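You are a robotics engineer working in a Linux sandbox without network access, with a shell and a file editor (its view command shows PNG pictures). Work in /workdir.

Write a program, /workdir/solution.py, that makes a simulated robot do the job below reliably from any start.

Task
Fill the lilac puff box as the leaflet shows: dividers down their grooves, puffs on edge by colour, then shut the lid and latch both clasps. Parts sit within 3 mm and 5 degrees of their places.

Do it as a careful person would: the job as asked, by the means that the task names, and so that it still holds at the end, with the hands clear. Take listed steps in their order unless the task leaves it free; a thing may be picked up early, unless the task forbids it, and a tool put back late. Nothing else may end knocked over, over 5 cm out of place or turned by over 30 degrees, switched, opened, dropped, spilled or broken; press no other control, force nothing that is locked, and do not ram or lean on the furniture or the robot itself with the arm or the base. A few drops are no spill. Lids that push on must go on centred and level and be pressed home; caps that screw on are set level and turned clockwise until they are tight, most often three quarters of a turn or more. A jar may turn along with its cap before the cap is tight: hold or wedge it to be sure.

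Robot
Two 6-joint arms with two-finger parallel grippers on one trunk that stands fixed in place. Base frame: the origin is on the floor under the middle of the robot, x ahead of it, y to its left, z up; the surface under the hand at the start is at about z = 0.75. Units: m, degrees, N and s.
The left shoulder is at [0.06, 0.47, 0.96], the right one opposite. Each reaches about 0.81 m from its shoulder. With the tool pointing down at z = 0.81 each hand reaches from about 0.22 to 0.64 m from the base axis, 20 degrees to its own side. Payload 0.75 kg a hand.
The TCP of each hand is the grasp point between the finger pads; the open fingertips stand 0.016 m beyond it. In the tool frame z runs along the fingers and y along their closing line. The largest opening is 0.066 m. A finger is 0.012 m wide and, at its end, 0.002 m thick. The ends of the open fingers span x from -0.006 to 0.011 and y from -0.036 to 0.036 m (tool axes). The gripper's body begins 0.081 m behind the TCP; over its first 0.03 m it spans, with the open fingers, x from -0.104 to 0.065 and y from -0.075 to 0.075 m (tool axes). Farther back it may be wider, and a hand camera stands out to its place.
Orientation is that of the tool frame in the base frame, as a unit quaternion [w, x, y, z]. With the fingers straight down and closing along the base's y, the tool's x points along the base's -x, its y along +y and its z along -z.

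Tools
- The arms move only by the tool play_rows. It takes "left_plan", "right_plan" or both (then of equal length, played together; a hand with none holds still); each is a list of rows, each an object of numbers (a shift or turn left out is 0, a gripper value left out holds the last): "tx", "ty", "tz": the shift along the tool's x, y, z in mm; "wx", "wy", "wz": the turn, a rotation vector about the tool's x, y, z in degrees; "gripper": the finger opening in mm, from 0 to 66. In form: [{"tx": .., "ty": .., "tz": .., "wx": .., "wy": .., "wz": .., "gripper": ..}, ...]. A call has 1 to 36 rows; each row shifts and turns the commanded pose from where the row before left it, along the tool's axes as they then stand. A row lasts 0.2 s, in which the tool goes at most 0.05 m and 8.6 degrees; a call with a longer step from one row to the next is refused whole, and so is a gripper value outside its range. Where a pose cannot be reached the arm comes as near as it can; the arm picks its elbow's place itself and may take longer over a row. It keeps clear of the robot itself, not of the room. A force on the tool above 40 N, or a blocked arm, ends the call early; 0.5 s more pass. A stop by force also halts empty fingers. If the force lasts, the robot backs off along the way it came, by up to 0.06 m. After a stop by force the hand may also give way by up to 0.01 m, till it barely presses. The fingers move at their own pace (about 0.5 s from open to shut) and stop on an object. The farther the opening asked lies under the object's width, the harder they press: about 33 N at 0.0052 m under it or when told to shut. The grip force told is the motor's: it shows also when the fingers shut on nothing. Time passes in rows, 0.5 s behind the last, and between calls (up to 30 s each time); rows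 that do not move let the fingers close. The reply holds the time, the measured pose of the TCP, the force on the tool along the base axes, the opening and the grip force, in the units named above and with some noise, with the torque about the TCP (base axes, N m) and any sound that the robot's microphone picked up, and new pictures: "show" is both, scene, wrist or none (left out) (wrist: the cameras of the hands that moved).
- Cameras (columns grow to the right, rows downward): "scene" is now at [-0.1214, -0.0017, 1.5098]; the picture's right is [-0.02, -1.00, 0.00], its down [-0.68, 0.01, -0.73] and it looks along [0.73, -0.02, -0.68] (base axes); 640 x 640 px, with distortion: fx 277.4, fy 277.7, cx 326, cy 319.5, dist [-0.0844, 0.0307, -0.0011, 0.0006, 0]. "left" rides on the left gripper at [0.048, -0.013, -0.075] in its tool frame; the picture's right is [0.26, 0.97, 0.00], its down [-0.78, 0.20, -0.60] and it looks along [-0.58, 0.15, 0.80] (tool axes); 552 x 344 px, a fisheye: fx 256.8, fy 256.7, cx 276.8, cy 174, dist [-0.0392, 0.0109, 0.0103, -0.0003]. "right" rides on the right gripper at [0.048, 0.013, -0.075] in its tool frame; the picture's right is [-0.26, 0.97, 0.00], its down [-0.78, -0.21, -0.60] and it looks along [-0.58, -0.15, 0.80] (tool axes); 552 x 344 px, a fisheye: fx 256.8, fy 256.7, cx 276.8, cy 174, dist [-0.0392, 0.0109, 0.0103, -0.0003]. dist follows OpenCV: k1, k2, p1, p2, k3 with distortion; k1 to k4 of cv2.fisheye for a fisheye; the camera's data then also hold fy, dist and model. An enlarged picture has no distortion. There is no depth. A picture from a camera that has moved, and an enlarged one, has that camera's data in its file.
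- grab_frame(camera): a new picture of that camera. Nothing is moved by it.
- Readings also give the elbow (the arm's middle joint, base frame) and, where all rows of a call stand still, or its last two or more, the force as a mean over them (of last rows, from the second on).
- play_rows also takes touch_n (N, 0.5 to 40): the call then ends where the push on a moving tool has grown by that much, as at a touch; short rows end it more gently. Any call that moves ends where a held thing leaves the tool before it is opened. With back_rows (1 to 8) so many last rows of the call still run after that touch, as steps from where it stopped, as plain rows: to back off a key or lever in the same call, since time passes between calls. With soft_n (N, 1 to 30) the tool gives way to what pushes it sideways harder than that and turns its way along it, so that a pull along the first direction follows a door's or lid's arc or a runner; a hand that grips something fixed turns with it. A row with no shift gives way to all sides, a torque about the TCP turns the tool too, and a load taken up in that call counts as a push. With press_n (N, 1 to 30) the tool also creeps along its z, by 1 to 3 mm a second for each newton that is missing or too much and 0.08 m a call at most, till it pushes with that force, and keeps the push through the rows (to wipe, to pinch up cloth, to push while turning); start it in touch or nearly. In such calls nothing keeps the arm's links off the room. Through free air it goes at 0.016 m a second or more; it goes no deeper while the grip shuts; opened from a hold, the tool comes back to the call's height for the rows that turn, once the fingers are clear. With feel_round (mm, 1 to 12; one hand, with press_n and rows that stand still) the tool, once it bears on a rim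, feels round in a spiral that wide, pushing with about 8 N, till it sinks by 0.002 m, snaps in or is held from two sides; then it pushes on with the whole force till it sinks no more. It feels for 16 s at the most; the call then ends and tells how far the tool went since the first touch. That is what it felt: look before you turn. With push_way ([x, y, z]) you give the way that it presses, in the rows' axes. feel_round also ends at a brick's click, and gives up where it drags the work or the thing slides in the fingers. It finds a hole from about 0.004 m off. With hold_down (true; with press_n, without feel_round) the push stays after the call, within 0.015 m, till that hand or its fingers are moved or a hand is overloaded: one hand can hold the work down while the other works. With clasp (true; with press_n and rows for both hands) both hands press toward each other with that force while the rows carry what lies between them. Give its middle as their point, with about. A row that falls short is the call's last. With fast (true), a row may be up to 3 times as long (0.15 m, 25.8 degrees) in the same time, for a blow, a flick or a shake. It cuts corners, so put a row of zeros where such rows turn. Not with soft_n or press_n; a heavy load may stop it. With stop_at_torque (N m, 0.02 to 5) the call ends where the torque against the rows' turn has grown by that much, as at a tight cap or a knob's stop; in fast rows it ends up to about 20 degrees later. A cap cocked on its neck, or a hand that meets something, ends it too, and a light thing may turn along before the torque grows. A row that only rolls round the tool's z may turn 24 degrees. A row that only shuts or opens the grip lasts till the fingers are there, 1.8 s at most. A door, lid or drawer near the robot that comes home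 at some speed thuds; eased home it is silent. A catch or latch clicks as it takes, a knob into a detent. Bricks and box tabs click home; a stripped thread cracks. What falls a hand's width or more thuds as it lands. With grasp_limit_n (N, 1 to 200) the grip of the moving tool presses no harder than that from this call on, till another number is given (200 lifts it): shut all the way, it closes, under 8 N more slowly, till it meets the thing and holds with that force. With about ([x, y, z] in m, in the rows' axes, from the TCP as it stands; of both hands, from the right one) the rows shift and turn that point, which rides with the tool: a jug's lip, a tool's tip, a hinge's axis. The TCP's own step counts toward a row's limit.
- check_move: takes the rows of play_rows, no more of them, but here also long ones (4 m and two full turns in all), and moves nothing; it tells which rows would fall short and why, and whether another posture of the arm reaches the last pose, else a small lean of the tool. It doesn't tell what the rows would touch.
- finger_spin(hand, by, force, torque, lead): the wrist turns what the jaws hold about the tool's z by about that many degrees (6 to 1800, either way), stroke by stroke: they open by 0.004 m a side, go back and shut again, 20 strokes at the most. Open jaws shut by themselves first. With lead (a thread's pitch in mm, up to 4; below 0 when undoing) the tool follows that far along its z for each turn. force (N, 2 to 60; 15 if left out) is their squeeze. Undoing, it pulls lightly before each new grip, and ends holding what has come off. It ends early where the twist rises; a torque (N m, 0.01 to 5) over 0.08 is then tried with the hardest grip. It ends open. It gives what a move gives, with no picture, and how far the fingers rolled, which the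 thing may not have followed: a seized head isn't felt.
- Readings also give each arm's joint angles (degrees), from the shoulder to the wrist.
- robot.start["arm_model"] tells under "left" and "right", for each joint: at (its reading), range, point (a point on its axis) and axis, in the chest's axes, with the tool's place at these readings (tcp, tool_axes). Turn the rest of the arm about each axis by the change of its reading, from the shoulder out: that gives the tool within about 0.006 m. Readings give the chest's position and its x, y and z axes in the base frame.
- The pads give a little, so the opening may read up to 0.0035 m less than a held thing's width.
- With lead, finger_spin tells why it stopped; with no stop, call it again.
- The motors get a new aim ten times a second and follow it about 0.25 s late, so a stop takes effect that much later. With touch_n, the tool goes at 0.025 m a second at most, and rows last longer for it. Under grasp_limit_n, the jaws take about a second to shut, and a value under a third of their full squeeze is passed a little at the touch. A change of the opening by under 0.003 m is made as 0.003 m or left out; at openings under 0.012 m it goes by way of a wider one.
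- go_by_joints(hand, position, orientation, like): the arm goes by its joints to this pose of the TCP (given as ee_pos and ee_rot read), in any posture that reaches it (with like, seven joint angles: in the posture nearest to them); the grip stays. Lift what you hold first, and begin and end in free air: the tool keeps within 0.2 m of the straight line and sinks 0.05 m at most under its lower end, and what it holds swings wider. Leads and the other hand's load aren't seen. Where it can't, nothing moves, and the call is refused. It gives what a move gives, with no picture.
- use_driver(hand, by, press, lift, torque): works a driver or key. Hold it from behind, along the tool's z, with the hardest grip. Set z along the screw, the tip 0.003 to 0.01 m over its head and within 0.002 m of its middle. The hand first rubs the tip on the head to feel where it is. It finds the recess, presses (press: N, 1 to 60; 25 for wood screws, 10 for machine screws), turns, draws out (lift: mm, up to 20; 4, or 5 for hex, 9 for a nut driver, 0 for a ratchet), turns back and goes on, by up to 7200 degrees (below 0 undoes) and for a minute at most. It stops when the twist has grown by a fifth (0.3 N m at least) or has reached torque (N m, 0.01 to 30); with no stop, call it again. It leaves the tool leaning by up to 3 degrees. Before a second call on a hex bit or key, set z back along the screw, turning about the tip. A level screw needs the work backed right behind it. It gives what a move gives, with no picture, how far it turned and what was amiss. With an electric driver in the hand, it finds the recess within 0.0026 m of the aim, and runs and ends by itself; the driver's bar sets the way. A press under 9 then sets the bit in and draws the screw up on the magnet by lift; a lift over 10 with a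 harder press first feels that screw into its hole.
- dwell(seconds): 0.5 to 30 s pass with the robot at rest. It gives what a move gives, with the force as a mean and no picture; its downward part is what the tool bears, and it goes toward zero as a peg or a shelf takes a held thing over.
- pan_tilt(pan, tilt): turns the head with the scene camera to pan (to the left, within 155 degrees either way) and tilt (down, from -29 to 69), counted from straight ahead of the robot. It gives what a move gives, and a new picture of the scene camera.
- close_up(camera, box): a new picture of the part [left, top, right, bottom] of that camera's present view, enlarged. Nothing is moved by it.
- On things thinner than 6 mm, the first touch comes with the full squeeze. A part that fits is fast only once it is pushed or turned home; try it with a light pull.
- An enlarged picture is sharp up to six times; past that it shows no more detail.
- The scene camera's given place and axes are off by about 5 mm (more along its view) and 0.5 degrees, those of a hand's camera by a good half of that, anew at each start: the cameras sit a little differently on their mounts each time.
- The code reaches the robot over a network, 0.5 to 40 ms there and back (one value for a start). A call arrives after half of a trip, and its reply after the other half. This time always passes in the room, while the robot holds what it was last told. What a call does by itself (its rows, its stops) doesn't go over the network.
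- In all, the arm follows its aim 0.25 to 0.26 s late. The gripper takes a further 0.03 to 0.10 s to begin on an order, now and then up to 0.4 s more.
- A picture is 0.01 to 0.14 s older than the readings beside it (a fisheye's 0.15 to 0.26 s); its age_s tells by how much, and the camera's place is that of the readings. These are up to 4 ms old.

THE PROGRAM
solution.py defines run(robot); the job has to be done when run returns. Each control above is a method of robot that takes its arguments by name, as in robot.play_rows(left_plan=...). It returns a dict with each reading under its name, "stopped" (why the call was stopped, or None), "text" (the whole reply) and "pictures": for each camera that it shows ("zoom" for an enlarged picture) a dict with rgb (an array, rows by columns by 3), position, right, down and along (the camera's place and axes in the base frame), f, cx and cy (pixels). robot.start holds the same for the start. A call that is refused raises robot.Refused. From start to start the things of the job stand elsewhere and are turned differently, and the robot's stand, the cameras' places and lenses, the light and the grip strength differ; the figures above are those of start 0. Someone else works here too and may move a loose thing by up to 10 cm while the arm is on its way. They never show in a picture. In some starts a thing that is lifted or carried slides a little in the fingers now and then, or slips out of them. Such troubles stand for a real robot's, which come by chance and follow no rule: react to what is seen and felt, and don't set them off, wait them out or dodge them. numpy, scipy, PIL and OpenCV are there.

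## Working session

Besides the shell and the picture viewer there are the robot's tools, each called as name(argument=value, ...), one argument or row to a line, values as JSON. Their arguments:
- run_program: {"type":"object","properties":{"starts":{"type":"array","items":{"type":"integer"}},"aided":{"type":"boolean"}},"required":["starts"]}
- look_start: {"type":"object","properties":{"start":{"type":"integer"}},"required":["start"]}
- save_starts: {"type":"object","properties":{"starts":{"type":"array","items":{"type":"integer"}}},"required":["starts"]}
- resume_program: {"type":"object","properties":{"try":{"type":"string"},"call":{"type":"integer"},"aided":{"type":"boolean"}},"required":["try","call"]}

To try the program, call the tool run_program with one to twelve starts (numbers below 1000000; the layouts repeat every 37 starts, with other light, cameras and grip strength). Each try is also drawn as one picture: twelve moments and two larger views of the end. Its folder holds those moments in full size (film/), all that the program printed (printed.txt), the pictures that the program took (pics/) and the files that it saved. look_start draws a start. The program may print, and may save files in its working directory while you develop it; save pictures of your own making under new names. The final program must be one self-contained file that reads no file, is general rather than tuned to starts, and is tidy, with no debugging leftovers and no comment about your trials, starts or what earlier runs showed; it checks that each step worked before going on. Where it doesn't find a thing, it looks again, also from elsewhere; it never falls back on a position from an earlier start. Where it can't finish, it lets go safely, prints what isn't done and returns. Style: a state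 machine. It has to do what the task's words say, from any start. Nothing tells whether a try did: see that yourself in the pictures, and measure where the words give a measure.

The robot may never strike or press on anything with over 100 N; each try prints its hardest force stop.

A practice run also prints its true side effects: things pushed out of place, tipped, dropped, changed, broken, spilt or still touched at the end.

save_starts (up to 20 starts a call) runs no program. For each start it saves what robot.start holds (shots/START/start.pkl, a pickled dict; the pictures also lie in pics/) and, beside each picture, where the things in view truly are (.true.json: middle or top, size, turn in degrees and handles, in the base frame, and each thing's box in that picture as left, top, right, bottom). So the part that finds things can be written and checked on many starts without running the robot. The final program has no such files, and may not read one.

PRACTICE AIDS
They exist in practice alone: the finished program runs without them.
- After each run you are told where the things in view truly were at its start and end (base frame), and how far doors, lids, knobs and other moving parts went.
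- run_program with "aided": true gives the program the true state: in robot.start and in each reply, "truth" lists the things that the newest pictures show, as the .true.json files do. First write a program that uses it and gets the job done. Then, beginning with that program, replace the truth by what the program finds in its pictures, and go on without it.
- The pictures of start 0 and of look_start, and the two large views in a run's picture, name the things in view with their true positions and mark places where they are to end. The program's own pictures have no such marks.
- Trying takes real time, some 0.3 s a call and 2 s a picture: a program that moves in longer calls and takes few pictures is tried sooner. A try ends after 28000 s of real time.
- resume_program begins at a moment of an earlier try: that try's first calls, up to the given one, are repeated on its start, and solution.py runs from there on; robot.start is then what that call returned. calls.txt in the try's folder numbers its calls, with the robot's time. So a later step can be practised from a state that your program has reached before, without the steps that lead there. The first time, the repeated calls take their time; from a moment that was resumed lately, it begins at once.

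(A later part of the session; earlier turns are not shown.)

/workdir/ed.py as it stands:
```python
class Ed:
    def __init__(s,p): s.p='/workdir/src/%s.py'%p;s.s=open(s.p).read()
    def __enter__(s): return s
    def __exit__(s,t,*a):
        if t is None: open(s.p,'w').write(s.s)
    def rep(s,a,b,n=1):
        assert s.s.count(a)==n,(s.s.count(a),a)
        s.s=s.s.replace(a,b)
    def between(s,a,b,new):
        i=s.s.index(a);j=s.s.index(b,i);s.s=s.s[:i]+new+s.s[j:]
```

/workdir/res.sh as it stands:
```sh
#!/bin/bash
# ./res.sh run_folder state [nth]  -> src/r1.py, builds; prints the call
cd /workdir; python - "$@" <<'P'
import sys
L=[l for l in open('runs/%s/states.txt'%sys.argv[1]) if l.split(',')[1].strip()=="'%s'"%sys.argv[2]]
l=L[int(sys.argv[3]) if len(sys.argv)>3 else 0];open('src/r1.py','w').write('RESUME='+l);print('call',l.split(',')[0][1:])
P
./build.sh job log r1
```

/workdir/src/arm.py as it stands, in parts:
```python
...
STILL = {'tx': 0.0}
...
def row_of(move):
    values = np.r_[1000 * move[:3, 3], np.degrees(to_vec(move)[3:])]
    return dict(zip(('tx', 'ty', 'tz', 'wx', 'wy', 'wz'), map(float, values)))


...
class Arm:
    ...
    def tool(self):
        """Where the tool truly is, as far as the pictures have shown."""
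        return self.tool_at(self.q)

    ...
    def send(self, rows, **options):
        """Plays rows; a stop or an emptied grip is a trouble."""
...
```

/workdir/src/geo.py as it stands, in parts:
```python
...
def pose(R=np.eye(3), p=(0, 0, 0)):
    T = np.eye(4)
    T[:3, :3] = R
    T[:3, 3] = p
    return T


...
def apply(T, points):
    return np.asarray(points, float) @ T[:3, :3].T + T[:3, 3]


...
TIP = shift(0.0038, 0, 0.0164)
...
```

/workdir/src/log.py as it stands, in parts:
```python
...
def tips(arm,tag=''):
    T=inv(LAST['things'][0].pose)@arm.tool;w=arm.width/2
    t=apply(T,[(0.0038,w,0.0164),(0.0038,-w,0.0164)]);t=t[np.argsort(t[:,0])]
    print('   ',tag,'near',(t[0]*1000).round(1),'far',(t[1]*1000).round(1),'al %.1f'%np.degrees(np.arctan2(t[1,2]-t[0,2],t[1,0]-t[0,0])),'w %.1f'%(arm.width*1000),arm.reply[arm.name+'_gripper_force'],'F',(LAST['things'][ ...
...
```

```bash
cd /workdir && cat build.sh; echo 'TRACE=1' > src/tr.py; ./res.sh 060_start425 latch; ./build.sh job log r1 tr; grep -n "STATE latch" -A42 runs/060_start425/out.txt | sed -n 1,45p | cut -c1-170
```

```text
#!/bin/bash
cd /workdir; cat src/geo.py src/track.py src/things.py src/arm.py $(for f in "$@"; do echo src/$f.py; done) > solution.py; python -m py_compile solution.py
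call 670
437:STATE latch call 669 t 905 goal 11
438-TRACE latch box [309.  56. 779.] 30.6 tilt 0 div -0.0 puffs 1 0 1 -1 2 1 1 1 0 1 mean 0.8
439-LATCH 0 right 20 2.0
440-  158 r box ok W3 s 0.89 n 101 b 0.78 moved [ 7.6 16.6  3.3] tip [-46.4  61.1 132.7] [  1.1 -30.2  88.2]
441-    front 0.07440764945624131
442-     near [-66.2  71.8  76.1] far [-7.4 71.6 95.6] al 18.3 w 62.0 0.0 F [-8.9 -7.   1.5]
443-  159 r box ok  s 0.85 n 67 b 0.76 moved [-0.3 -1.9  0.3] tip [-36.7  72.8  84.6] [  0.9 -29.4  91. ]
444-     near [-61.1  73.9  56.3] far [-2.1 74.  75.6] al 18.1 w 62.0 0.2 F [-9.5 -6.6  3.8]
445-    P near [-48.2  83.7  51.3] far [ 9.9 82.9 75. ] al 22.2 w 62.8 2.5 F [-5.3 -3.  17.4]
446-    42.0 near [-47.9  83.9  51.3] far [10.1 83.1 75.1] al 22.3 w 62.7 2.8 F [-8.5 -4.6 27.7]
447-    42.0 near [-46.6  84.1  51.3] far [10.7 83.2 75.3] al 22.7 w 62.1 6.1 F [-5.8 -4.3 26.4]
448-    42.0 near [-46.3  84.4  51.1] far [11.  83.4 75.1] al 22.7 w 62.1 6.3 F [-6.2 -4.  26.2]
449-    42.0 near [-45.5  84.4  50.9] far [11.1 83.4 75.1] al 23.1 w 61.6 8.3 F [-9.1 -7.2 26.2]
450-    42.0 near [-45.3  84.6  50.8] far [11.2 83.7 74.8] al 23.1 w 61.5 13.0 F [-7.9 -6.1 25.1]
451-    42.0 near [-45.3  84.6  50.8] far [11.3 83.6 74.8] al 23.1 w 61.5 13.0 F [-7.6 -5.3 24.5]
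452-    42.0 near [-45.2  84.6  50.8] far [11.4 83.7 74.9] al 23.1 w 61.5 16.4 F [-7.4 -5.4 24.4]
453-    42.0 near [-45.1  84.7  50.8] far [11.5 83.7 74.9] al 23.1 w 61.5 15.9 F [-7.4 -5.4 24.3]
454-    42.0 near [-44.6  84.7  50.8] far [11.5 83.7 74.9] al 23.2 w 61.1 18.7 F [-4.6 -3.  23.6]
455-    42.0 near [-44.4  84.7  50.8] far [11.6 83.7 74.9] al 23.3 w 61.0 18.6 F [-4.7 -2.8 24.3]
456-    42.0 near [-44.5  84.5  50.7] far [11.5 83.6 74.8] al 23.3 w 61.0 17.8 F [-4.7 -2.8 23.7]
457-  heard click
458-    42.0 near [-43.6  84.5  50.8] far [11.6 83.5 74.7] al 23.4 w 60.1 23.5 F [-3.8 -2.  23.6]
459-     near [-43.8  84.7  50.9] far [11.7 83.8 74.8] al 23.4 w 60.4 7.6 F [-4.9 -2.6 24.3]
460-     near [-43.7  84.7  50.8] far [11.9 83.8 74.9] al 23.4 w 60.6 3.8 F [-3.5 -1.6 23.9]
461-     near [-45.2  83.8  51. ] far [11.5 83.6 75.1] al 23.1 w 61.6 4.6 F [-3.4 -1.2 14.1]
462-     near [-46.4  82.9  52. ] far [10.5 82.9 75.2] al 22.2 w 61.5 3.6 F [0.7 0.8 9. ]
463-     near [-49.4  80.2  53.6] far [ 7.8 80.3 75.3] al 20.8 w 61.1 2.2 F [-2.2 -1.   5.6]
464-     near [-51.8  77.9  55.3] far [ 5.4 78.2 75.6] al 19.6 w 60.7 0.7 F [-5.3 -5.4  2.7]
465-     near [-53.6  78.1  56.4] far [ 8.4 78.3 78.3] al 19.4 w 65.8 0.1 F [-1.8 -1.3  2.5]
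466:STATE latch call 697 t 939 goal 11
467-TRACE latch box [318.  69. 779.] 28.4 tilt 0 div 0.7 puffs -5 -5 -4 -6 -3 -4 -2 -2 -3 -1 mean -3.3
468-LATCH 0 right 20 2.0
469-  160 r box ok W3 s 0.94 n 95 b 0.88 moved [14.5  7.7 -2.4] tip [-53.7  60.8 127.6] [  2.6 -30.2  93.1]
470-    front 0.062464407601601636
471:STATE latch call 702 t 944 goal 11
472-TRACE latch box [318.  69. 779.] 28.4 tilt 0 div 0.7 puffs -5 -5 -4 -6 -3 -4 -2 -2 -3 -1 mean -3.3
473-LATCH 1 right 10 1.0
474-  161 r box ok W3 s 0.83 n 159 b 0.73 moved [-1.6 -2.1  0.4] tip [-38.2 -75.7 125.3] [ -6.1 -21.7  90.6]
475-    front 0.07531254693712394
476-     near [-67.3 -76.8  76.9] far [ -8.6 -76.6  96.3] al 18.3 w 61.8 0.1 F [1.2 0.9 3.3]
477-  162 r box ok  s 0.78 n 140 b 0.57 moved [ 1.   0.7 -0.1] tip [-38.6 -76.6  85.7] [ -6.2 -22.6  90.7]
478-     near [-67.  -78.3  75.1] far [ -8.3 -78.   94.5] al 18.2 w 61.8 0.1 F [-8.2 -4.8  1.1]
479-     near [-61.7 -75.4  55.5] far [ -2.9 -75.4  74.5] al 17.9 w 61.8 0.0 F [-9.6 -4.7  3.6]
480-    P near [-47.4 -68.5  50.6] far [ 10.6 -69.2  74.1] al 22.1 w 62.7 2.7 F [-7.2 -3.1 20.7]
481-    42.0 near [-44.9 -68.2  50. ] far [ 12.1 -68.9  74.1] al 23.0 w 61.9 3.5 F [-6.8 -2.3 31.8]
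```

resume_program(
  try="060_start425",
  call=670,
  aided=true,
)

```text
start 425: the program ran to its end; ended at 994 s after 120 calls; force stops 0; side effects: none; picture: runs/061_start425/film.png
truly, at the start (base frame, m): lilac puff box middle [0.318, 0.045, 0.779], turned -64.0 degrees; divider middle [0.359, 0.423, 0.785], turned -68.0 degrees; divider middle [0.373, 0.388, 0.785], turned -68.0 degrees; divider middle [0.388, 0.353, 0.785], turned -68.0 degrees; divider middle [0.402, 0.318, 0.785], turned -68.0 degrees; divider middle [0.416, 0.282, 0.785], turned -68.0 degrees; brown cushion puff middle [0.368, -0.183, 0.785], turned -15.0 degrees; brown cushion puff middle [0.405, -0.355, 0.785], turned -15.0 degrees; purple cushion puff middle [0.264, -0.263, 0.785], turned -15.0 degrees; purple cushion puff middle [0.432, -0.254, 0.785], turned -15.0 degrees; pink cushion puff middle [0.328, -0.334, 0.785], turned -15.0 degrees; pink cushion puff middle [0.291, -0.162, 0.785], turned -15.0 degrees; yellow cushion puff middle [0.355, -0.233, 0.785], turned -15.0 degrees; yellow cushion puff middle [0.418, -0.304, 0.785], turned -15.0 degrees; green cushion puff middle [0.277, -0.213, 0.785], turned -15.0 degrees; green cushion puff middle [0.341, -0.284, 0.785], turned -15.0 degrees
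truly, at the end (base frame, m): lilac puff box middle [0.324, 0.074, 0.779], turned -60.0 degrees; divider middle [0.282, 0.151, 0.781], turned -60.0 degrees; divider middle [0.304, 0.113, 0.781], turned -60.0 degrees; divider middle [0.325, 0.075, 0.781], turned -60.0 degrees; divider middle [0.347, 0.037, 0.781], turned -60.0 degrees; divider middle [0.37, 0.0, 0.781], turned -60.0 degrees; brown cushion puff middle [0.273, 0.162, 0.781], turned 30.0 degrees; brown cushion puff middle [0.264, 0.177, 0.781], turned 30.0 degrees; purple cushion puff middle [0.287, 0.138, 0.781], turned 30.0 degrees; purple cushion puff middle [0.294, 0.123, 0.781], turned 31.0 degrees; pink cushion puff middle [0.318, 0.085, 0.781], turned 30.0 degrees; pink cushion puff middle [0.309, 0.101, 0.781], turned 31.0 degrees; yellow cushion puff middle [0.331, 0.063, 0.781], turned 30.0 degrees; yellow cushion puff middle [0.34, 0.048, 0.781], turned 30.0 degrees; green cushion puff middle [0.352, 0.024, 0.781], turned 30.0 degrees; green cushion puff middle [0.361, 0.01, 0.781], turned 30.0 degrees
Done: the box is filled, shut and latched.
Done score: n 15 worst P3 3.5 P8 2.9 P0 2.4 yaw 1
```

```bash
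cd /workdir && grep -E "TRACE|near|click" runs/061_start425/out.txt | sed -e 's/TRACE  box//' | cut -c1-130 | head -70
```

```text
TRACE latch box [309.  56. 779.] 30.6 tilt 0 div -0.0 puffs 1 0 1 -1 2 1 1 1 0 1 mean 0.8
     near [-66.3  71.8  75.7] far [-7.4 71.4 94.8] al 18.0 w 62.0 0.0 F [-9.5 -7.   1.5]
     near [-61.4  73.3  56.4] far [-2.4 73.6 75.4] al 17.9 w 62.0 0.1 F [-11.   -7.9   3.1]
 [309.  57. 779.] 30.4 tilt 0 div 0.7 puffs 1 1 2 -0 2 1 1 1 0 0 mean 0.9
    P near [-48.4  83.2  51.1] far [10.1 82.3 74.4] al 21.8 w 63.0 3.3 F [-6.  -3.6 17.5]
 [315.  70. 779.] 29.6 tilt 0 div -0.1 puffs 0 0 1 -1 1 0 1 0 -1 0 mean 0.2
    42.0 near [-46.1  84.2  50.4] far [11.2 83.3 74.6] al 22.9 w 62.2 3.4 F [-8.6 -3.6 25. ]
 [315.  71. 779.] 29.4 tilt 0 div 0.2 puffs 2 1 1 -1 1 0 2 1 -0 0 mean 0.7
    42.0 near [-46.   84.3  50.4] far [11.3 83.4 74.6] al 22.9 w 62.2 3.4 F [-6.9 -3.3 25. ]
 [315.  71. 779.] 29.5 tilt 0 div 0.3 puffs 2 1 1 -1 1 0 2 1 -0 0 mean 0.7
    42.0 near [-45.7  84.3  50.3] far [11.5 83.3 74.6] al 23.0 w 62.1 6.5 F [-3.4 -1.8 25.4]
 [315.  71. 779.] 29.4 tilt 0 div 0.4 puffs 1 1 1 -1 1 0 2 1 0 1 mean 0.8
    42.0 near [-45.6  84.3  50.3] far [11.5 83.3 74.6] al 23.1 w 62.1 9.0 F [-2.7 -2.  25.2]
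 [315.  71. 779.] 29.4 tilt 0 div 0.6 puffs 1 1 1 -0 1 1 2 1 0 1 mean 0.9
    42.0 near [-45.4  84.4  50.3] far [11.6 83.3 74.6] al 23.1 w 62.0 9.5 F [-3.3 -1.8 24.9]
 [315.  71. 779.] 29.3 tilt 0 div 0.8 puffs 1 1 1 0 1 1 2 1 0 1 mean 1.0
    42.0 near [-45.4  84.6  50.3] far [11.6 83.5 74.6] al 23.1 w 62.0 13.1 F [-4.3 -2.1 23.9]
 [315.  71. 779.] 29.2 tilt 0 div 0.9 puffs 1 1 1 0 2 2 2 1 0 1 mean 1.1
    42.0 near [-45.3  84.7  50.5] far [11.5 83.6 74.7] al 23.1 w 61.7 16.1 F [-3.6 -2.  23.8]
 [315.  71. 779.] 29.2 tilt 0 div 0.9 puffs 1 1 1 0 2 2 2 2 0 1 mean 1.2
    42.0 near [-45.1  84.7  50.4] far [11.6 83.7 74.7] al 23.2 w 61.7 15.6 F [-3.5 -2.1 24.1]
 [316.  71. 779.] 29.2 tilt 0 div -0.0 puffs 0 -0 0 -1 1 1 1 1 -1 0 mean 0.3
    42.0 near [-44.7  84.7  50.5] far [11.7 83.7 74.7] al 23.2 w 61.3 18.7 F [-3.7 -2.1 23.5]
 [316.  72. 779.] 29.2 tilt 0 div -0.4 puffs -0 0 0 -1 1 0 0 1 -1 -0 mean 0.0
    42.0 near [-44.5  84.8  50.4] far [11.7 83.7 74.6] al 23.3 w 61.2 18.3 F [-3.8 -2.4 23.5]
 [316.  72. 779.] 29.2 tilt 0 div -0.4 puffs -0 0 0 -1 1 0 1 1 -1 -0 mean 0.1
    42.0 near [-44.4  84.8  50.4] far [11.8 83.8 74.7] al 23.4 w 61.2 18.4 F [-3.7 -2.2 23.7]
 [316.  72. 779.] 29.2 tilt 0 div -0.4 puffs -0 0 0 -1 1 0 1 1 -1 -0 mean 0.1
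  heard click
    42.0 near [-43.6  84.7  50.6] far [11.8 83.6 74.7] al 23.5 w 60.4 23.9 F [-4.7 -2.8 22.2]
 [316.  72. 779.] 29.2 tilt 0 div -0.4 puffs -0 0 0 -1 1 0 1 1 -1 -0 mean 0.1
     near [-43.6  84.7  50.7] far [12.  83.6 74.7] al 23.3 w 60.6 8.1 F [-1.7 -0.5 23.7]
 [316.  72. 779.] 29.1 tilt 0 div -0.1 puffs 0 0 0 -1 1 0 1 1 -1 -0 mean 0.1
     near [-43.9  84.5  50.3] far [12.  83.6 74.7] al 23.6 w 61.0 4.4 F [-3.7 -1.8 22.8]
 [316.  72. 779.] 29.1 tilt 0 div -0.1 puffs 1 0 0 -1 1 0 1 1 -1 -0 mean 0.2
     near [-45.1  84.   50.5] far [11.7 83.7 74.9] al 23.2 w 61.8 4.3 F [-0.8  1.6 14.6]
 [316.  72. 779.] 29.1 tilt 0 div -0.1 puffs 1 0 0 -1 1 0 1 1 -1 -0 mean 0.2
     near [-47.2  81.7  51.5] far [10.2 81.7 74.9] al 22.2 w 62.0 3.0 F [-0.1  0.2  8.3]
 [316.  69. 779.] 29.2 tilt 0 div -0.0 puffs 0 -0 0 -1 1 1 1 1 -1 0 mean 0.3
     near [-50.2  79.3  53.4] far [ 7.4 79.6 75.2] al 20.7 w 61.6 2.2 F [-2.3 -1.9  4.9]
 [315.  66. 779.] 29.4 tilt 0 div 0.2 puffs 1 0 1 -1 1 1 1 1 -0 1 mean 0.5
     near [-52.3  77.2  54.6] far [ 5.4 77.6 75.2] al 19.6 w 61.2 1.4 F [-5.6 -3.9  2.6]
 [315.  66. 779.] 29.6 tilt 0 div -0.0 puffs 1 0 0 -1 1 1 1 0 -1 1 mean 0.3
     near [-50.   75.6  58.5] far [-0.  76.  75.2] al 18.6 w 52.7 3.3 F [-1.2 -0.8 -2.5]
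 [314.  65. 779.] 29.7 tilt 0 div 0.5 puffs 1 1 1 -0 2 1 2 2 0 1 mean 1.0
     near [-56.3  76.1  57.7] far [ 6.2 76.6 78.8] al 18.6 w 66.0 0.1 F [ 1.7  2.1 -0.7]
 [317.  67. 779.] 29.2 tilt 0 div 0.4 puffs -1 -1 -0 -2 0 -1 0 -0 -2 -0 mean -0.8
TRACE latch box [317.  67. 779.] 29.2 tilt 0 div 0.4 puffs -1 -1 -0 -2 0 -1 0 -0 -2 -0 mean -0.8
TRACE latch box [317.  67. 779.] 29.2 tilt 0 div 0.4 puffs -1 -1 -0 -2 0 -1 0 -0 -2 -0 mean -0.8
     near [-67.1 -77.3  77.2] far [ -8.2 -77.2  96.5] al 18.2 w 62.0 0.0 F [1.5 0.6 3. ]
     near [-61.8 -75.7  56. ] far [ -2.9 -75.9  75.1] al 18.0 w 61.9 0.2 F [-10.   -4.6   3.9]
 [317.  68. 779.] 29.3 tilt 0 div 0.3 puffs -1 -2 -1 -3 -0 -1 0 -0 -2 -1 mean -1.0
    P near [-47.4 -69.4  50.9] far [ 10.6 -70.   74.6] al 22.2 w 62.7 2.1 F [-7.1 -2.8 20.9]
 [324.  78. 779.] 30.9 tilt 0 div 0.0 puffs -1 -1 -1 -3 -0 -2 -0 -0 -2 -1 mean -1.2
    42.0 near [-45.9 -69.2  50.6] far [ 11.5 -69.9  74.6] al 22.7 w 62.2 3.9 F [-8.2 -3.2 31.4]
 [325.  78. 779.] 31.0 tilt 0 div 0.0 puffs -1 -1 -1 -3 -1 -1 -0 -1 -2 -1 mean -1.3
    42.0 near [-45.5 -69.1  50.5] far [ 11.7 -69.7  74.7] al 22.9 w 62.1 6.7 F [-8.1 -3.7 30.9]
 [325.  79. 779.] 30.7 tilt 0 div -0.3 puffs -2 -2 -2 -3 -1 -2 -1 -0 -2 -1 mean -1.8
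    42.0 near [-45.2 -69.1  50.5] far [ 11.9 -69.7  74.7] al 23.0 w 62.0 5.7 F [-8.  -3.6 30.4]
 [325.  79. 779.] 30.9 tilt 0 div -0.0 puffs -2 -2 -2 -3 -1 -2 -1 -0 -2 -1 mean -1.6
    42.0 near [-44.8 -68.8  50.2] far [ 12.1 -69.5  74.3] al 23.0 w 61.8 9.1 F [-8.2 -3.8 30. ]
 [325.  79. 779.] 30.7 tilt 0 div 0.2 puffs -3 -2 -2 -3 -0 -1 -0 -0 -2 -1 mean -1.5
    42.0 near [-44.5 -68.8  50.2] far [ 12.2 -69.3  74.3] al 23.1 w 61.6 12.7 F [-7.6 -3.3 29.7]
 [325.  79. 779.] 30.8 tilt 0 div 0.5 puffs -2 -2 -2 -3 -0 -1 1 -0 -2 -1 mean -1.3
    42.0 near [-44.3 -68.8  50.2] far [ 12.3 -69.3  74.4] al 23.2 w 61.6 12.9 F [-7.1 -3.5 28.4]
 [325.  79. 779.] 30.8 tilt 0 div 0.6 puffs -1 -2 -1 -3 -0 -1 1 -0 -1 -1 mean -1.1
    42.0 near [-44.2 -68.8  50.3] far [ 12.3 -69.2  74.4] al 23.1 w 61.5 16.4 F [-9.  -4.3 27.3]
 [325.  79. 779.] 31.0 tilt 0 div 0.7 puffs -1 -1 -0 -3 -0 -1 0 -0 -1 -0 mean -0.8
    42.0 near [-44.  -68.8  50.2] far [ 12.6 -69.4  74.3] al 23.0 w 61.5 16.1 F [-10.   -4.5  26.9]
 [325.  79. 779.] 31.0 tilt 0 div 0.7 puffs -1 -1 -0 -3 -0 -1 0 -0 -1 -0 mean -0.7
```

```bash
cd /workdir && for f in 058_start215 058_start36 057_start306 060_start408 060_start410 060_start434 060_start421; do echo $f; grep -E "near|click" runs/$f/out.txt | awk '/click/{n=0;p=1;next} p{print; n++} /w 6[56]\.[0-9] 0/{p=0}' | cut -c1-100 | awk '{a[NR]=$0} /w 6[56]\.[0-9] 0/{print a[NR-2];print a[NR-1];print a[NR]; print ""}'; done; grep -n "def grip" -A22 src/arm.py; grep -n "def send" -A32 src/arm.py;  grep -n "def rise" -A14 src/arm.py
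```

```text
058_start215
     near [-51.5  69.7  53. ] far [ 4.1 69.3 74.9] al 21.5 w 59.7 1.4 F [-0.1 -0.3  2.3]
     near [-48.6  74.7  57. ] far [-2.  74.2 74.7] al 20.8 w 49.9 0.7 F [-0.5 -0.2 -1.2]
     near [-57.9  75.3  54. ] far [ 3.8 75.1 76.8] al 20.2 w 65.8 0.1 F [-0.4  1.1 -2.1]

     near [-49.1 -73.1  53. ] far [  9.6 -72.9  74.6] al 20.2 w 62.6 2.5 F [2.4 1.9 2. ]
     near [-47.8 -77.   57.4] far [  1.9 -76.8  74.3] al 18.8 w 52.5 0.5 F [ 2.6  2.5 -2. ]
     near [-54.1 -76.9  55.3] far [  7.9 -76.7  76.4] al 18.8 w 65.5 0.0 F [ 2.5  2.  -1.4]

058_start36
     near [-50.5  70.6  51.7] far [ 7.3 70.3 74.4] al 21.4 w 62.1 3.1 F [ 1.  -3.   4.3]
     near [-50.4  76.3  55.7] far [ 0.9 76.6 74.5] al 20.1 w 54.7 0.0 F [ 0.9 -1.1 -0.9]
     near [-57.6  75.9  53.5] far [ 4.4 75.8 75.6] al 19.6 w 65.8 0.1 F [ 0.3 -0.5 -1.4]

     near [-51.1 -72.9  53. ] far [  4.8 -72.9  74.7] al 21.2 w 60.0 1.9 F [-1.6 -5.2  4.7]
     near [-50.  -76.8  56.2] far [ -0.3 -76.8  74.2] al 19.8 w 52.9 0.1 F [ -5.3 -10.3   1.7]
     near [-56.8 -76.2  54. ] far [  5.1 -76.2  76.3] al 19.8 w 65.8 0.2 F [-3.5 -7.   1.8]

057_start306
     near [-49.1  74.2  52.1] far [ 7.9 73.5 73.9] al 20.9 w 61.0 2.6 F [-0.4 -0.2  4. ]
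     near [-52.2  76.1  53.9] far [ 5.  75.3 74.1] al 19.5 w 60.6 1.5 F [-1.   0.6 -0.2]
     near [-56.   76.9  53.5] far [ 6.4 76.2 75. ] al 19.0 w 66.0 0.1 F [-1.5  0.4 -0. ]

     near [-50.3 -69.6  51.5] far [ -2.8 -68.8  74.5] al 25.8 w 52.8 2.2 F [-0.   0.4  2.5]
     near [-48.9 -73.4  55.2] far [ -7.  -72.9  74.3] al 24.5 w 46.1 4.6 F [-1.   0.4  0.3]
     near [-56.7 -76.2  51. ] far [  3.3 -75.6  78.4] al 24.5 w 66.0 0.1 F [-1.9 -2.1 -1. ]

060_start408
     near [-48.6  73.2  53.3] far [ 7.9 73.2 74.1] al 20.2 w 60.2 2.2 F [0.3 0.  1.4]
     near [-49.3  76.3  56.4] far [ 1.7 76.2 73.5] al 18.6 w 53.8 1.4 F [ 0.4 -0.7 -0.5]
     near [-55.   75.8  56.5] far [ 7.6 75.7 77.8] al 18.8 w 66.1 0.0 F [-0.9  0.8 -1.1]

     near [-50.8 -72.   53.1] far [  4.8 -71.9  75.2] al 21.7 w 59.9 1.7 F [-3.9 -3.   4.5]
     near [-50.8 -75.   55.3] far [  1.6 -75.1  75. ] al 20.6 w 56.0 2.0 F [-0.6 -0.9 -0.4]
     near [-56.1 -74.8  55.2] far [  5.8 -74.8  78.5] al 20.6 w 66.1 0.1 F [-2.3 -3.   0.9]

060_start410
     near [-49.   74.6  53.6] far [ 7.2 74.6 74.4] al 20.3 w 60.0 2.0 F [ 1.  -1.1  2.9]
     near [-52.9  76.9  55.4] far [ 3.2 76.8 74.5] al 18.7 w 59.3 1.0 F [ 0.2 -0.5 -2.7]
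     near [-55.5  75.9  56.8] far [ 6.9 76.  77.7] al 18.6 w 65.8 0.1 F [ 0.5 -0.6 -1.4]

     near [-55.9 -76.7  54. ] far [ -3.3 -76.   74.9] al 21.7 w 56.6 3.2 F [-1.4 -6.6  2.2]
     near [-53.  -78.9  58.7] far [ -9.9 -78.5  75.4] al 21.1 w 46.2 0.2 F [-2.3 -7.1 -1.8]
     near [-61.5 -77.5  56.3] far [ -0.  -76.8  80.3] al 21.3 w 66.0 0.0 F [-0.7 -2.5 -1.3]

060_start434
     near [-54.1  71.1  52.3] far [ 2.1 70.4 74.7] al 21.7 w 60.5 1.5 F [-0.9  0.1  1.4]
     near [-52.5  74.7  56.3] far [-3.4 74.5 74.7] al 20.5 w 52.5 0.8 F [-3.1  5.  -2.3]
     near [-57.8  73.6  55.5] far [ 3.9 73.3 78.8] al 20.7 w 65.9 0.0 F [-1.8  2.1 -1.4]

     near [-47.2 -75.1  52.6] far [  9.7 -75.   74.5] al 21.1 w 60.9 2.6 F [1.9 0.8 3.7]
     near [-51.2 -77.1  54.4] far [  5.7 -76.6  75. ] al 19.9 w 60.5 2.1 F [ 0.7 -0.2  1.7]
     near [-55.9 -77.7  54.2] far [  6.4 -77.3  75.8] al 19.1 w 65.9 0.0 F [0.9 0.9 1.4]

060_start421
     near [-50.1  70.5  52.4] far [ 6.5 70.1 74. ] al 20.9 w 60.6 2.0 F [-0.  -0.9  2.3]
     near [-44.8  74.3  59.9] far [-4.1 74.1 74.4] al 19.7 w 43.2 2.4 F [ 3.  -2.4 -1. ]
     near [-55.8  74.1  56.1] far [ 6.3 73.6 78.3] al 19.7 w 66.0 0.0 F [ 1.4 -1.2 -2. ]

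     near [-49.3 -73.7  54.2] far [  6.8 -73.7  75.6] al 20.9 w 60.1 1.8 F [-5.5 -4.7  6.3]
     near [-46.4 -76.6  58.7] far [  1.7 -76.7  75.6] al 19.4 w 51.0 2.6 F [-0.4  2.2  4. ]
     near [-53.9 -76.8  54.1] far [  8.3 -76.9  75.7] al 19.2 w 65.8 0.0 F [-3.  -2.5  3.2]

233:    def grip(self, opening, **options):
234-        self.ease({'gripper': 1000.0 * opening}, **options)
235-
236-    def take(self, part, place, thickest=None):
237-        """Shuts the fingers on the faces of a part that stands at a place; tells whether they hold it, and it alone."""
238-        thickest = thickest or part.thickest
239-        self.grip(0.0, grasp_limit_n=200)
240-        if self.width > thickest:
241-            self.wait(0.5)
242-        if part.thinnest <= self.width <= thickest:
243-            held = inv(self.tool) @ place
244-            self.part, self.by_rim = part, False
245-            self.held = pose(rot('y', np.degrees(np.arctan2(held[0, 2], held[2, 2]))), held[:3, 3] * [1, 0, 1])
246-            if isinstance(part, Puff):
247-                part.narrow, part.squash, part.covering = 1.0, self.width / (2 * PUFF_SHAPE[2]), None
248-        return self.part is not None
249-
250-    def take_by_rim(self, part, place):
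251-        """Shuts the fingers lightly across a puff; its held frame then has x along their closing line."""
252-        self.grip(0.0, grasp_limit_n=RIM_SQUEEZE)
253-        self.wait(1.5)
254-        if WIDE < self.width < 0.057:
255-            held = inv(self.tool) @ place
137:    def send(self, rows, **options):
138-        """Plays rows; a stop or an emptied grip is a trouble."""
139-        self.read(self.robot.play_rows(**{self.name + '_plan': rows}, **options))
140-        stopped = self.reply['stopped']
141-        if stopped:
142-            self.recover()
143-        self.check_hold()
144-        if stopped:
145-            raise Trouble('the %s arm was stopped: %s' % (self.name, stopped))
146-
147-    def wait(self, seconds):
148-        self.read(self.robot.dwell(seconds=seconds))
149-
150-    def recover(self):
151-        self.wait(0.5)
152-        self.lose_track()
153-
154-    def check_hold(self):
155-        if self.part and self.width < (WIDE if self.by_rim else self.part.thinnest):
156-            part, self.part = self.part, None
157-            raise Strayed(part, self.tool @ self.held, 'has left the fingers')
158-
159-    def play(self, path, step, spin):
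160-        """Leads the joints along a path that begins where they are."""
161-        commands = [with_lead(path[1], path[0]) - path[1] + path[0]] + [with_lead(b, a) for a, b in zip(path, path[1:])]
162-        rows = self.rows_to(commands, step, spin) + [STILL] * 2
163-        for k in range(0, len(rows), 36):
164-            self.send(rows[k:k + 36])
165-        if np.abs(self.q - path[-1]).max() > np.radians(15):
166-            raise Trouble('the %s arm has not followed its path' % self.name)
167-        self.command = commands[-1]
168-        self.keep_track(path[0], path[-2])
169-
200:    def rise(self, height):
201-        """Takes the fingertips straight up to a height over the table, drawing in where the reach ends."""
202-        goal = shift(z=TABLE + height - (self.tool @ TIP)[2, 3]) @ self.tool
203-        if goal[2, 3] > self.tool[2, 3] + 0.005:
204-            while self.reach(goal) > 0.597:
205-                goal = pose(p=0.002 * unit(shoulder(self.name) - goal[:3, 3])) @ goal
206-            self.withdraw(goal)
207-
208-    def off_by(self, goal):
209-        """How far the fingertips, or the part that they hold, are from a goal; height counts less."""
210-        point = self.held if self.part else TIP
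211-        way = ((self.tool @ point)[:3, 3] - (goal @ point)[:3, 3]) * [1, 1, 0.4]
212-        return float(np.hypot(np.linalg.norm(way), 0.03 * np.linalg.norm(to_vec(inv(self.tool) @ goal)[3:])))
213-
214-    def settle(self, goal, within, tries=4):
```

```bash
cd /workdir && python - <<'E'
from ed import Ed
with Ed('job') as e:
    e.rep('''        def roll():
            near, far = sorted(apply(arm.tool @ TIP, [(0, s * arm.width / 2, 0) for s in (-1, 1)]), key=lambda tip: tip[2])
''','''        def tips():
            return sorted(apply(arm.tool @ TIP, [(0, s * arm.width / 2, 0) for s in (-1, 1)]), key=lambda tip: tip[2])

        def roll():
            near, far = tips()
''')
    e.rep('''        with suppress(Trouble):
            for limit in (8, 2):
                arm.send([STILL] * 3, grasp_limit_n=limit)
            height = arm.tool[2, 3]
            for _ in range(5):
                arm.send([row_of(pose(p=-0.003 * way @ arm.tool[:3, :3]))] * 4)
                if arm.tool[2, 3] > height + 0.003:
                    break
''','''        with suppress(Trouble):
            for limit in (8, 2):
                arm.send([STILL] * 3, grasp_limit_n=limit)
            arm.send([{'gripper': min(1000 * arm.width + 1, 66.0)}, STILL])
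            lid_top = tips()[1][2]
            for _ in range(8):
                arm.send([row_of(pose(p=-0.003 * way @ arm.tool[:3, :3]))] * 4)
                if tips()[1][2] > lid_top + 0.004:
                    break
''')
E
./res.sh 060_start425 latch; ./build.sh job log r1 tr
```

```text
call 670
```

resume_program(
  try="060_start425",
  call=670,
  aided=true,
)

```text
start 425: the program ran to its end; ended at 1006 s after 131 calls; force stops 0; side effects: none; picture: runs/062_start425/film.png
truly, at the start (base frame, m): lilac puff box middle [0.318, 0.045, 0.779], turned -64.0 degrees; divider middle [0.359, 0.423, 0.785], turned -68.0 degrees; divider middle [0.373, 0.388, 0.785], turned -68.0 degrees; divider middle [0.388, 0.353, 0.785], turned -68.0 degrees; divider middle [0.402, 0.318, 0.785], turned -68.0 degrees; divider middle [0.416, 0.282, 0.785], turned -68.0 degrees; brown cushion puff middle [0.368, -0.183, 0.785], turned -15.0 degrees; brown cushion puff middle [0.405, -0.355, 0.785], turned -15.0 degrees; purple cushion puff middle [0.264, -0.263, 0.785], turned -15.0 degrees; purple cushion puff middle [0.432, -0.254, 0.785], turned -15.0 degrees; pink cushion puff middle [0.328, -0.334, 0.785], turned -15.0 degrees; pink cushion puff middle [0.291, -0.162, 0.785], turned -15.0 degrees; yellow cushion puff middle [0.355, -0.233, 0.785], turned -15.0 degrees; yellow cushion puff middle [0.418, -0.304, 0.785], turned -15.0 degrees; green cushion puff middle [0.277, -0.213, 0.785], turned -15.0 degrees; green cushion puff middle [0.341, -0.284, 0.785], turned -15.0 degrees
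truly, at the end (base frame, m): lilac puff box middle [0.319, 0.068, 0.779], turned -60.0 degrees; divider middle [0.276, 0.145, 0.781], turned -60.0 degrees; divider middle [0.299, 0.107, 0.781], turned -59.0 degrees; divider middle [0.321, 0.07, 0.781], turned -60.0 degrees; divider middle [0.343, 0.032, 0.781], turned -60.0 degrees; divider middle [0.365, -0.005, 0.781], turned -60.0 degrees; brown cushion puff middle [0.27, 0.157, 0.781], turned 31.0 degrees; brown cushion puff middle [0.261, 0.172, 0.781], turned 31.0 degrees; purple cushion puff middle [0.283, 0.134, 0.781], turned 31.0 degrees; purple cushion puff middle [0.291, 0.118, 0.781], turned 31.0 degrees; pink cushion puff middle [0.314, 0.081, 0.781], turned 30.0 degrees; pink cushion puff middle [0.306, 0.096, 0.781], turned 31.0 degrees; yellow cushion puff middle [0.328, 0.059, 0.781], turned 31.0 degrees; yellow cushion puff middle [0.336, 0.044, 0.781], turned 31.0 degrees; green cushion puff middle [0.348, 0.02, 0.781], turned 31.0 degrees; green cushion puff middle [0.358, 0.006, 0.781], turned 31.0 degrees
Done: the box is filled, shut and latched.
Done score: n 15 worst P8 1.9 D4 1.5 P9 1.3 yaw 1
```

```bash
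cd /workdir && cat > t77.sh <<'E'
#!/bin/bash
# tail of each squeeze with the traced puffs
grep -E "TRACE|near|click" runs/$1/out.txt | sed -e 's/TRACE  box//' | awk '/click/{p=1} p{print} /TRACE latch/{p=0}' | sed -e 's/ tilt 0//' -e 's/ F \[/ [/' | paste -sd'\n' | cut -c1-110
E
chmod +x t77.sh; ./t77.sh 062_start425
```

```text
  heard click
    42.0 near [-43.   84.3  50.8] far [12.1 83.  75. ] al 23.7 w 60.2 24.3 [-2.4 -1.4 23.6]
 [316.  71. 779.] 29.0 div -0.0 puffs 1 0 0 -2 1 0 1 1 -1 0 mean 0.1
     near [-43.3  84.4  50.8] far [12.1 83.1 75.1] al 23.7 w 60.5 7.8 [-6.7 -3.9 23.4]
 [316.  71. 779.] 29.0 div -0.0 puffs 1 0 0 -2 1 0 1 1 -1 0 mean 0.1
     near [-43.4  84.4  50.6] far [12.3 83.2 75. ] al 23.6 w 60.8 4.4 [-7.4 -4.4 22.3]
 [316.  71. 779.] 29.0 div -0.0 puffs 1 0 0 -2 1 0 1 1 -0 0 mean 0.2
    61.8 near [-43.1  84.   50.4] far [14.5 82.1 75.4] al 23.5 w 62.9 3.4 [-2.  -1.3 21.6]
 [316.  71. 779.] 29.0 div -0.2 puffs 1 0 0 -2 1 0 1 1 -1 0 mean 0.1
     near [-43.9  83.2  50.5] far [14.3 82.  75.2] al 23.0 w 63.2 4.1 [-2.2 -0.7 13.2]
 [316.  71. 779.] 28.8 div -0.3 puffs 0 -0 -0 -2 1 0 1 1 -1 0 mean 0.0
     near [-46.   80.9  51.4] far [12.4 80.5 75.1] al 22.1 w 63.0 3.6 [-2.4 -0.2  8.5]
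 [315.  69. 779.] 29.1 div -0.1 puffs 1 0 0 -1 1 0 1 1 -1 -0 mean 0.2
     near [-48.3  79.1  52.3] far [10.3 78.8 74.9] al 21.1 w 62.8 3.0 [2.2 2.8 5. ]
 [314.  66. 779.] 29.4 div 0.4 puffs 1 1 1 -1 1 1 2 1 -1 1 mean 0.7
     near [-51.5  76.3  54.5] far [ 7.4 76.2 75.6] al 19.7 w 62.5 1.9 [-0.4  0.3  0.8]
 [313.  63. 779.] 29.5 div 0.6 puffs 2 1 1 -0 1 1 2 2 0 1 mean 1.1
     near [-53.2  73.3  56.5] far [ 3.8 73.4 75.4] al 18.4 w 60.1 0.1 [-1.3 -0.8 -1.6]
 [313.  63. 779.] 29.5 div 0.5 puffs 1 1 1 -1 1 1 2 2 0 1 mean 0.9
     near [-54.3  72.1  59.6] far [ 3.  72.4 77.7] al 17.6 w 60.1 0.1 [ 0.1 -0.5 -4.3]
 [313.  63. 779.] 29.5 div 0.5 puffs 1 1 1 -1 1 1 2 2 0 1 mean 0.9
     near [-53.   72.9  70.7] far [ 4.3 73.  88.9] al 17.6 w 60.1 0.1 [-0.5 -0.1 -5.4]
     near [-55.7  73.3  71.2] far [ 7.2 73.3 91.2] al 17.6 w 66.0 0.0 [ 1.4  0.3 -5.4]
TRACE latch box [313.  63. 779.] 29.5 div 0.5 puffs 1 1 1 -1 1 1 2 2 0 1 mean 0.9
  heard click
    42.0 near [-40.4 -69.3  50.1] far [ 14.1 -69.7  74. ] al 23.7 w 59.5 23.9 [-4.2 -2.5 26.2]
 [322.  76. 779.] 32.4 div 0.6 puffs 2 1 2 -0 2 1 2 2 -0 1 mean 1.2
     near [-40.5 -69.3  50. ] far [ 14.2 -69.6  74.1] al 23.8 w 59.8 7.9 [-4.3 -2.5 27.6]
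 [323.  76. 779.] 32.4 div -0.2 puffs 1 1 1 -1 1 1 1 1 -1 -0 mean 0.4
     near [-40.6 -69.2  49.8] far [ 14.4 -69.5  74.1] al 23.8 w 60.1 4.1 [-4.6 -2.3 26.9]
 [323.  76. 779.] 32.4 div -0.1 puffs 1 1 1 -1 1 1 1 1 -1 -0 mean 0.3
    61.1 near [-40.5 -69.3  49.6] far [ 16.  -70.2  74.5] al 23.8 w 61.8 10.4 [-2.8 -2.  24.8]
 [323.  77. 779.] 32.2 div -0.4 puffs 0 -0 -0 -2 0 0 0 0 -1 -0 mean -0.3
     near [-40.9 -70.1  50.4] far [ 15.7 -70.7  74.5] al 23.1 w 61.5 9.2 [ 1.6  0.1 13.5]
 [323.  76. 779.] 32.4 div -0.2 puffs 1 1 0 -1 1 -1 1 0 -2 -1 mean -0.1
     near [-43.2 -71.5  51.8] far [ 13.3 -71.7  74.3] al 21.7 w 60.9 6.5 [1.6 0.4 8.6]
 [322.  74. 779.] 31.9 div -0.1 puffs 1 0 1 -2 1 1 1 0 -1 -1 mean 0.0
     near [-47.4 -74.   53.7] far [  8.8 -74.   74.5] al 20.3 w 60.0 3.6 [3.4 0.1 4. ]
 [320.  71. 779.] 31.1 div 0.5 puffs 1 1 1 -2 1 -0 1 1 -1 0 mean 0.2
     near [-51.3 -76.6  56. ] far [  4.9 -76.3  75.1] al 18.8 w 59.4 2.4 [ 0.7 -0.  -1.3]
 [319.  69. 779.] 30.5 div 0.6 puffs 0 0 1 -1 1 1 1 1 -1 0 mean 0.4
     near [-56.9 -78.3  57.4] far [  0.1 -78.1  75. ] al 17.1 w 59.7 0.0 [-1.8 -0.4 -5.2]
 [319.  68. 779.] 30.6 div 0.4 puffs 1 1 1 -1 1 0 1 0 -2 -0 mean 0.3
     near [-56.  -77.9  68.4] far [  1.  -77.6  86. ] al 17.1 w 59.7 0.0 [ 0.2 -0.  -4.5]
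     near [-58.9 -77.7  68.7] far [  3.9 -77.6  87.9] al 17.1 w 65.7 0.1 [-0.1 -0.2 -5.5]
TRACE latch box [319.  68. 779.] 30.6 div 0.4 puffs 1 1 1 -1 1 0 1 0 -2 -0 mean 0.3
```

```bash
cd /workdir && for d in runs/060_*; do echo $d $(grep -h "^END" $d/out.txt | cut -c1-12); grep -h "TRACE" $d/out.txt | head -2 | sed -e 's/box.*div/div/'; grep -hE "^(Trouble|Giving|Not)" $d/out.txt | cut -c1-110 | sort | uniq -c; done
```

```text
runs/060_start408 END t 2173 b
TRACE shut_lid div 0.7 puffs 1 0 2 -0 1 1 1 1 1 1 mean 1.2
TRACE latch div 0.5 puffs 2 0 2 -1 1 2 0 2 1 1 mean 1.0
      1 Trouble: the blue puff has left the fingers
      1 Trouble: the left arm was stopped: stopped in row 2 (left hand): the held thing left the tool; the commanded p
runs/060_start410 END t 1443 b
TRACE shut_lid div 0.7 puffs 2 1 1 2 2 1 1 0 0 0 mean 1.0
TRACE latch div 0.2 puffs 1 -0 -0 1 2 1 1 -0 -0 -0 mean 0.4
runs/060_start412 END t 1126 b
TRACE shut_lid div 0.5 puffs 1 1 2 1 3 3 -1 1 0 0 mean 1.1
TRACE latch div 0.4 puffs 1 -0 0 0 2 2 -1 1 0 0 mean 0.6
runs/060_start415 END t 1105 b
TRACE shut_lid div 0.0 puffs 1 -0 0 0 -0 1 0 -1 0 -0 mean 0.1
TRACE latch div 0.3 puffs 1 1 -0 0 -1 1 1 -1 0 0 mean 0.3
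runs/060_start416 END t 1195 b
TRACE shut_lid div 0.1 puffs 0 -0 1 -1 0 1 1 -1 0 0 mean 0.0
TRACE latch div 1.0 puffs 1 0 1 0 -0 1 1 0 0 1 mean 0.5
runs/060_start421 END t 1790 b
TRACE shut_lid div -0.0 puffs 1 -0 1 -1 1 0 1 1 1 0 mean 0.6
TRACE latch div 0.5 puffs 1 0 0 -0 0 1 1 2 1 1 mean 0.6
      1 Trouble: the pink puff has left the fingers
runs/060_start424 END t 1725 b
TRACE shut_lid div 0.5 puffs 0 0 -1 1 1 1 -0 1 1 -0 mean 0.4
TRACE latch div 1.1 puffs -0 0 -1 2 2 1 1 1 2 1 mean 0.9
      1 Trouble: the box is not where it was
      1 Trouble: the purple puff has left the fingers
runs/060_start425 END t 992 bo
TRACE shut_lid div 0.3 puffs 2 1 1 -1 2 1 2 1 -1 1 mean 0.8
TRACE latch div -0.0 puffs 1 0 1 -1 2 1 1 1 0 1 mean 0.8
runs/060_start433 END t 874 bo
TRACE shut_lid div 0.7 puffs 1 1 1 1 0 1 1 1 1 2 mean 1.1
TRACE latch div 0.3 puffs 1 2 1 1 0 2 1 1 0 1 mean 1.0
      1 Trouble: the brown puff has left the fingers
runs/060_start434 END t 1185 b
TRACE shut_lid div 0.6 puffs -0 -0 -1 1 2 1 1 1 1 0 mean 0.6
TRACE latch div 0.4 puffs 1 -0 0 0 1 1 1 1 1 -0 mean 0.6
runs/060_start435 END t 1467 b
TRACE shut_lid div 0.1 puffs -0 2 2 1 0 2 -0 -1 0 -0 mean 0.7
TRACE latch div 0.6 puffs -1 2 1 1 1 2 1 0 1 1 mean 0.9
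runs/060_start442 END t 949 bo
TRACE shut_lid div 0.3 puffs 2 0 1 0 1 0 -0 1 0 0 mean 0.6
TRACE latch div 0.3 puffs 1 0 -0 0 -0 -0 -0 1 1 1 mean 0.3
```

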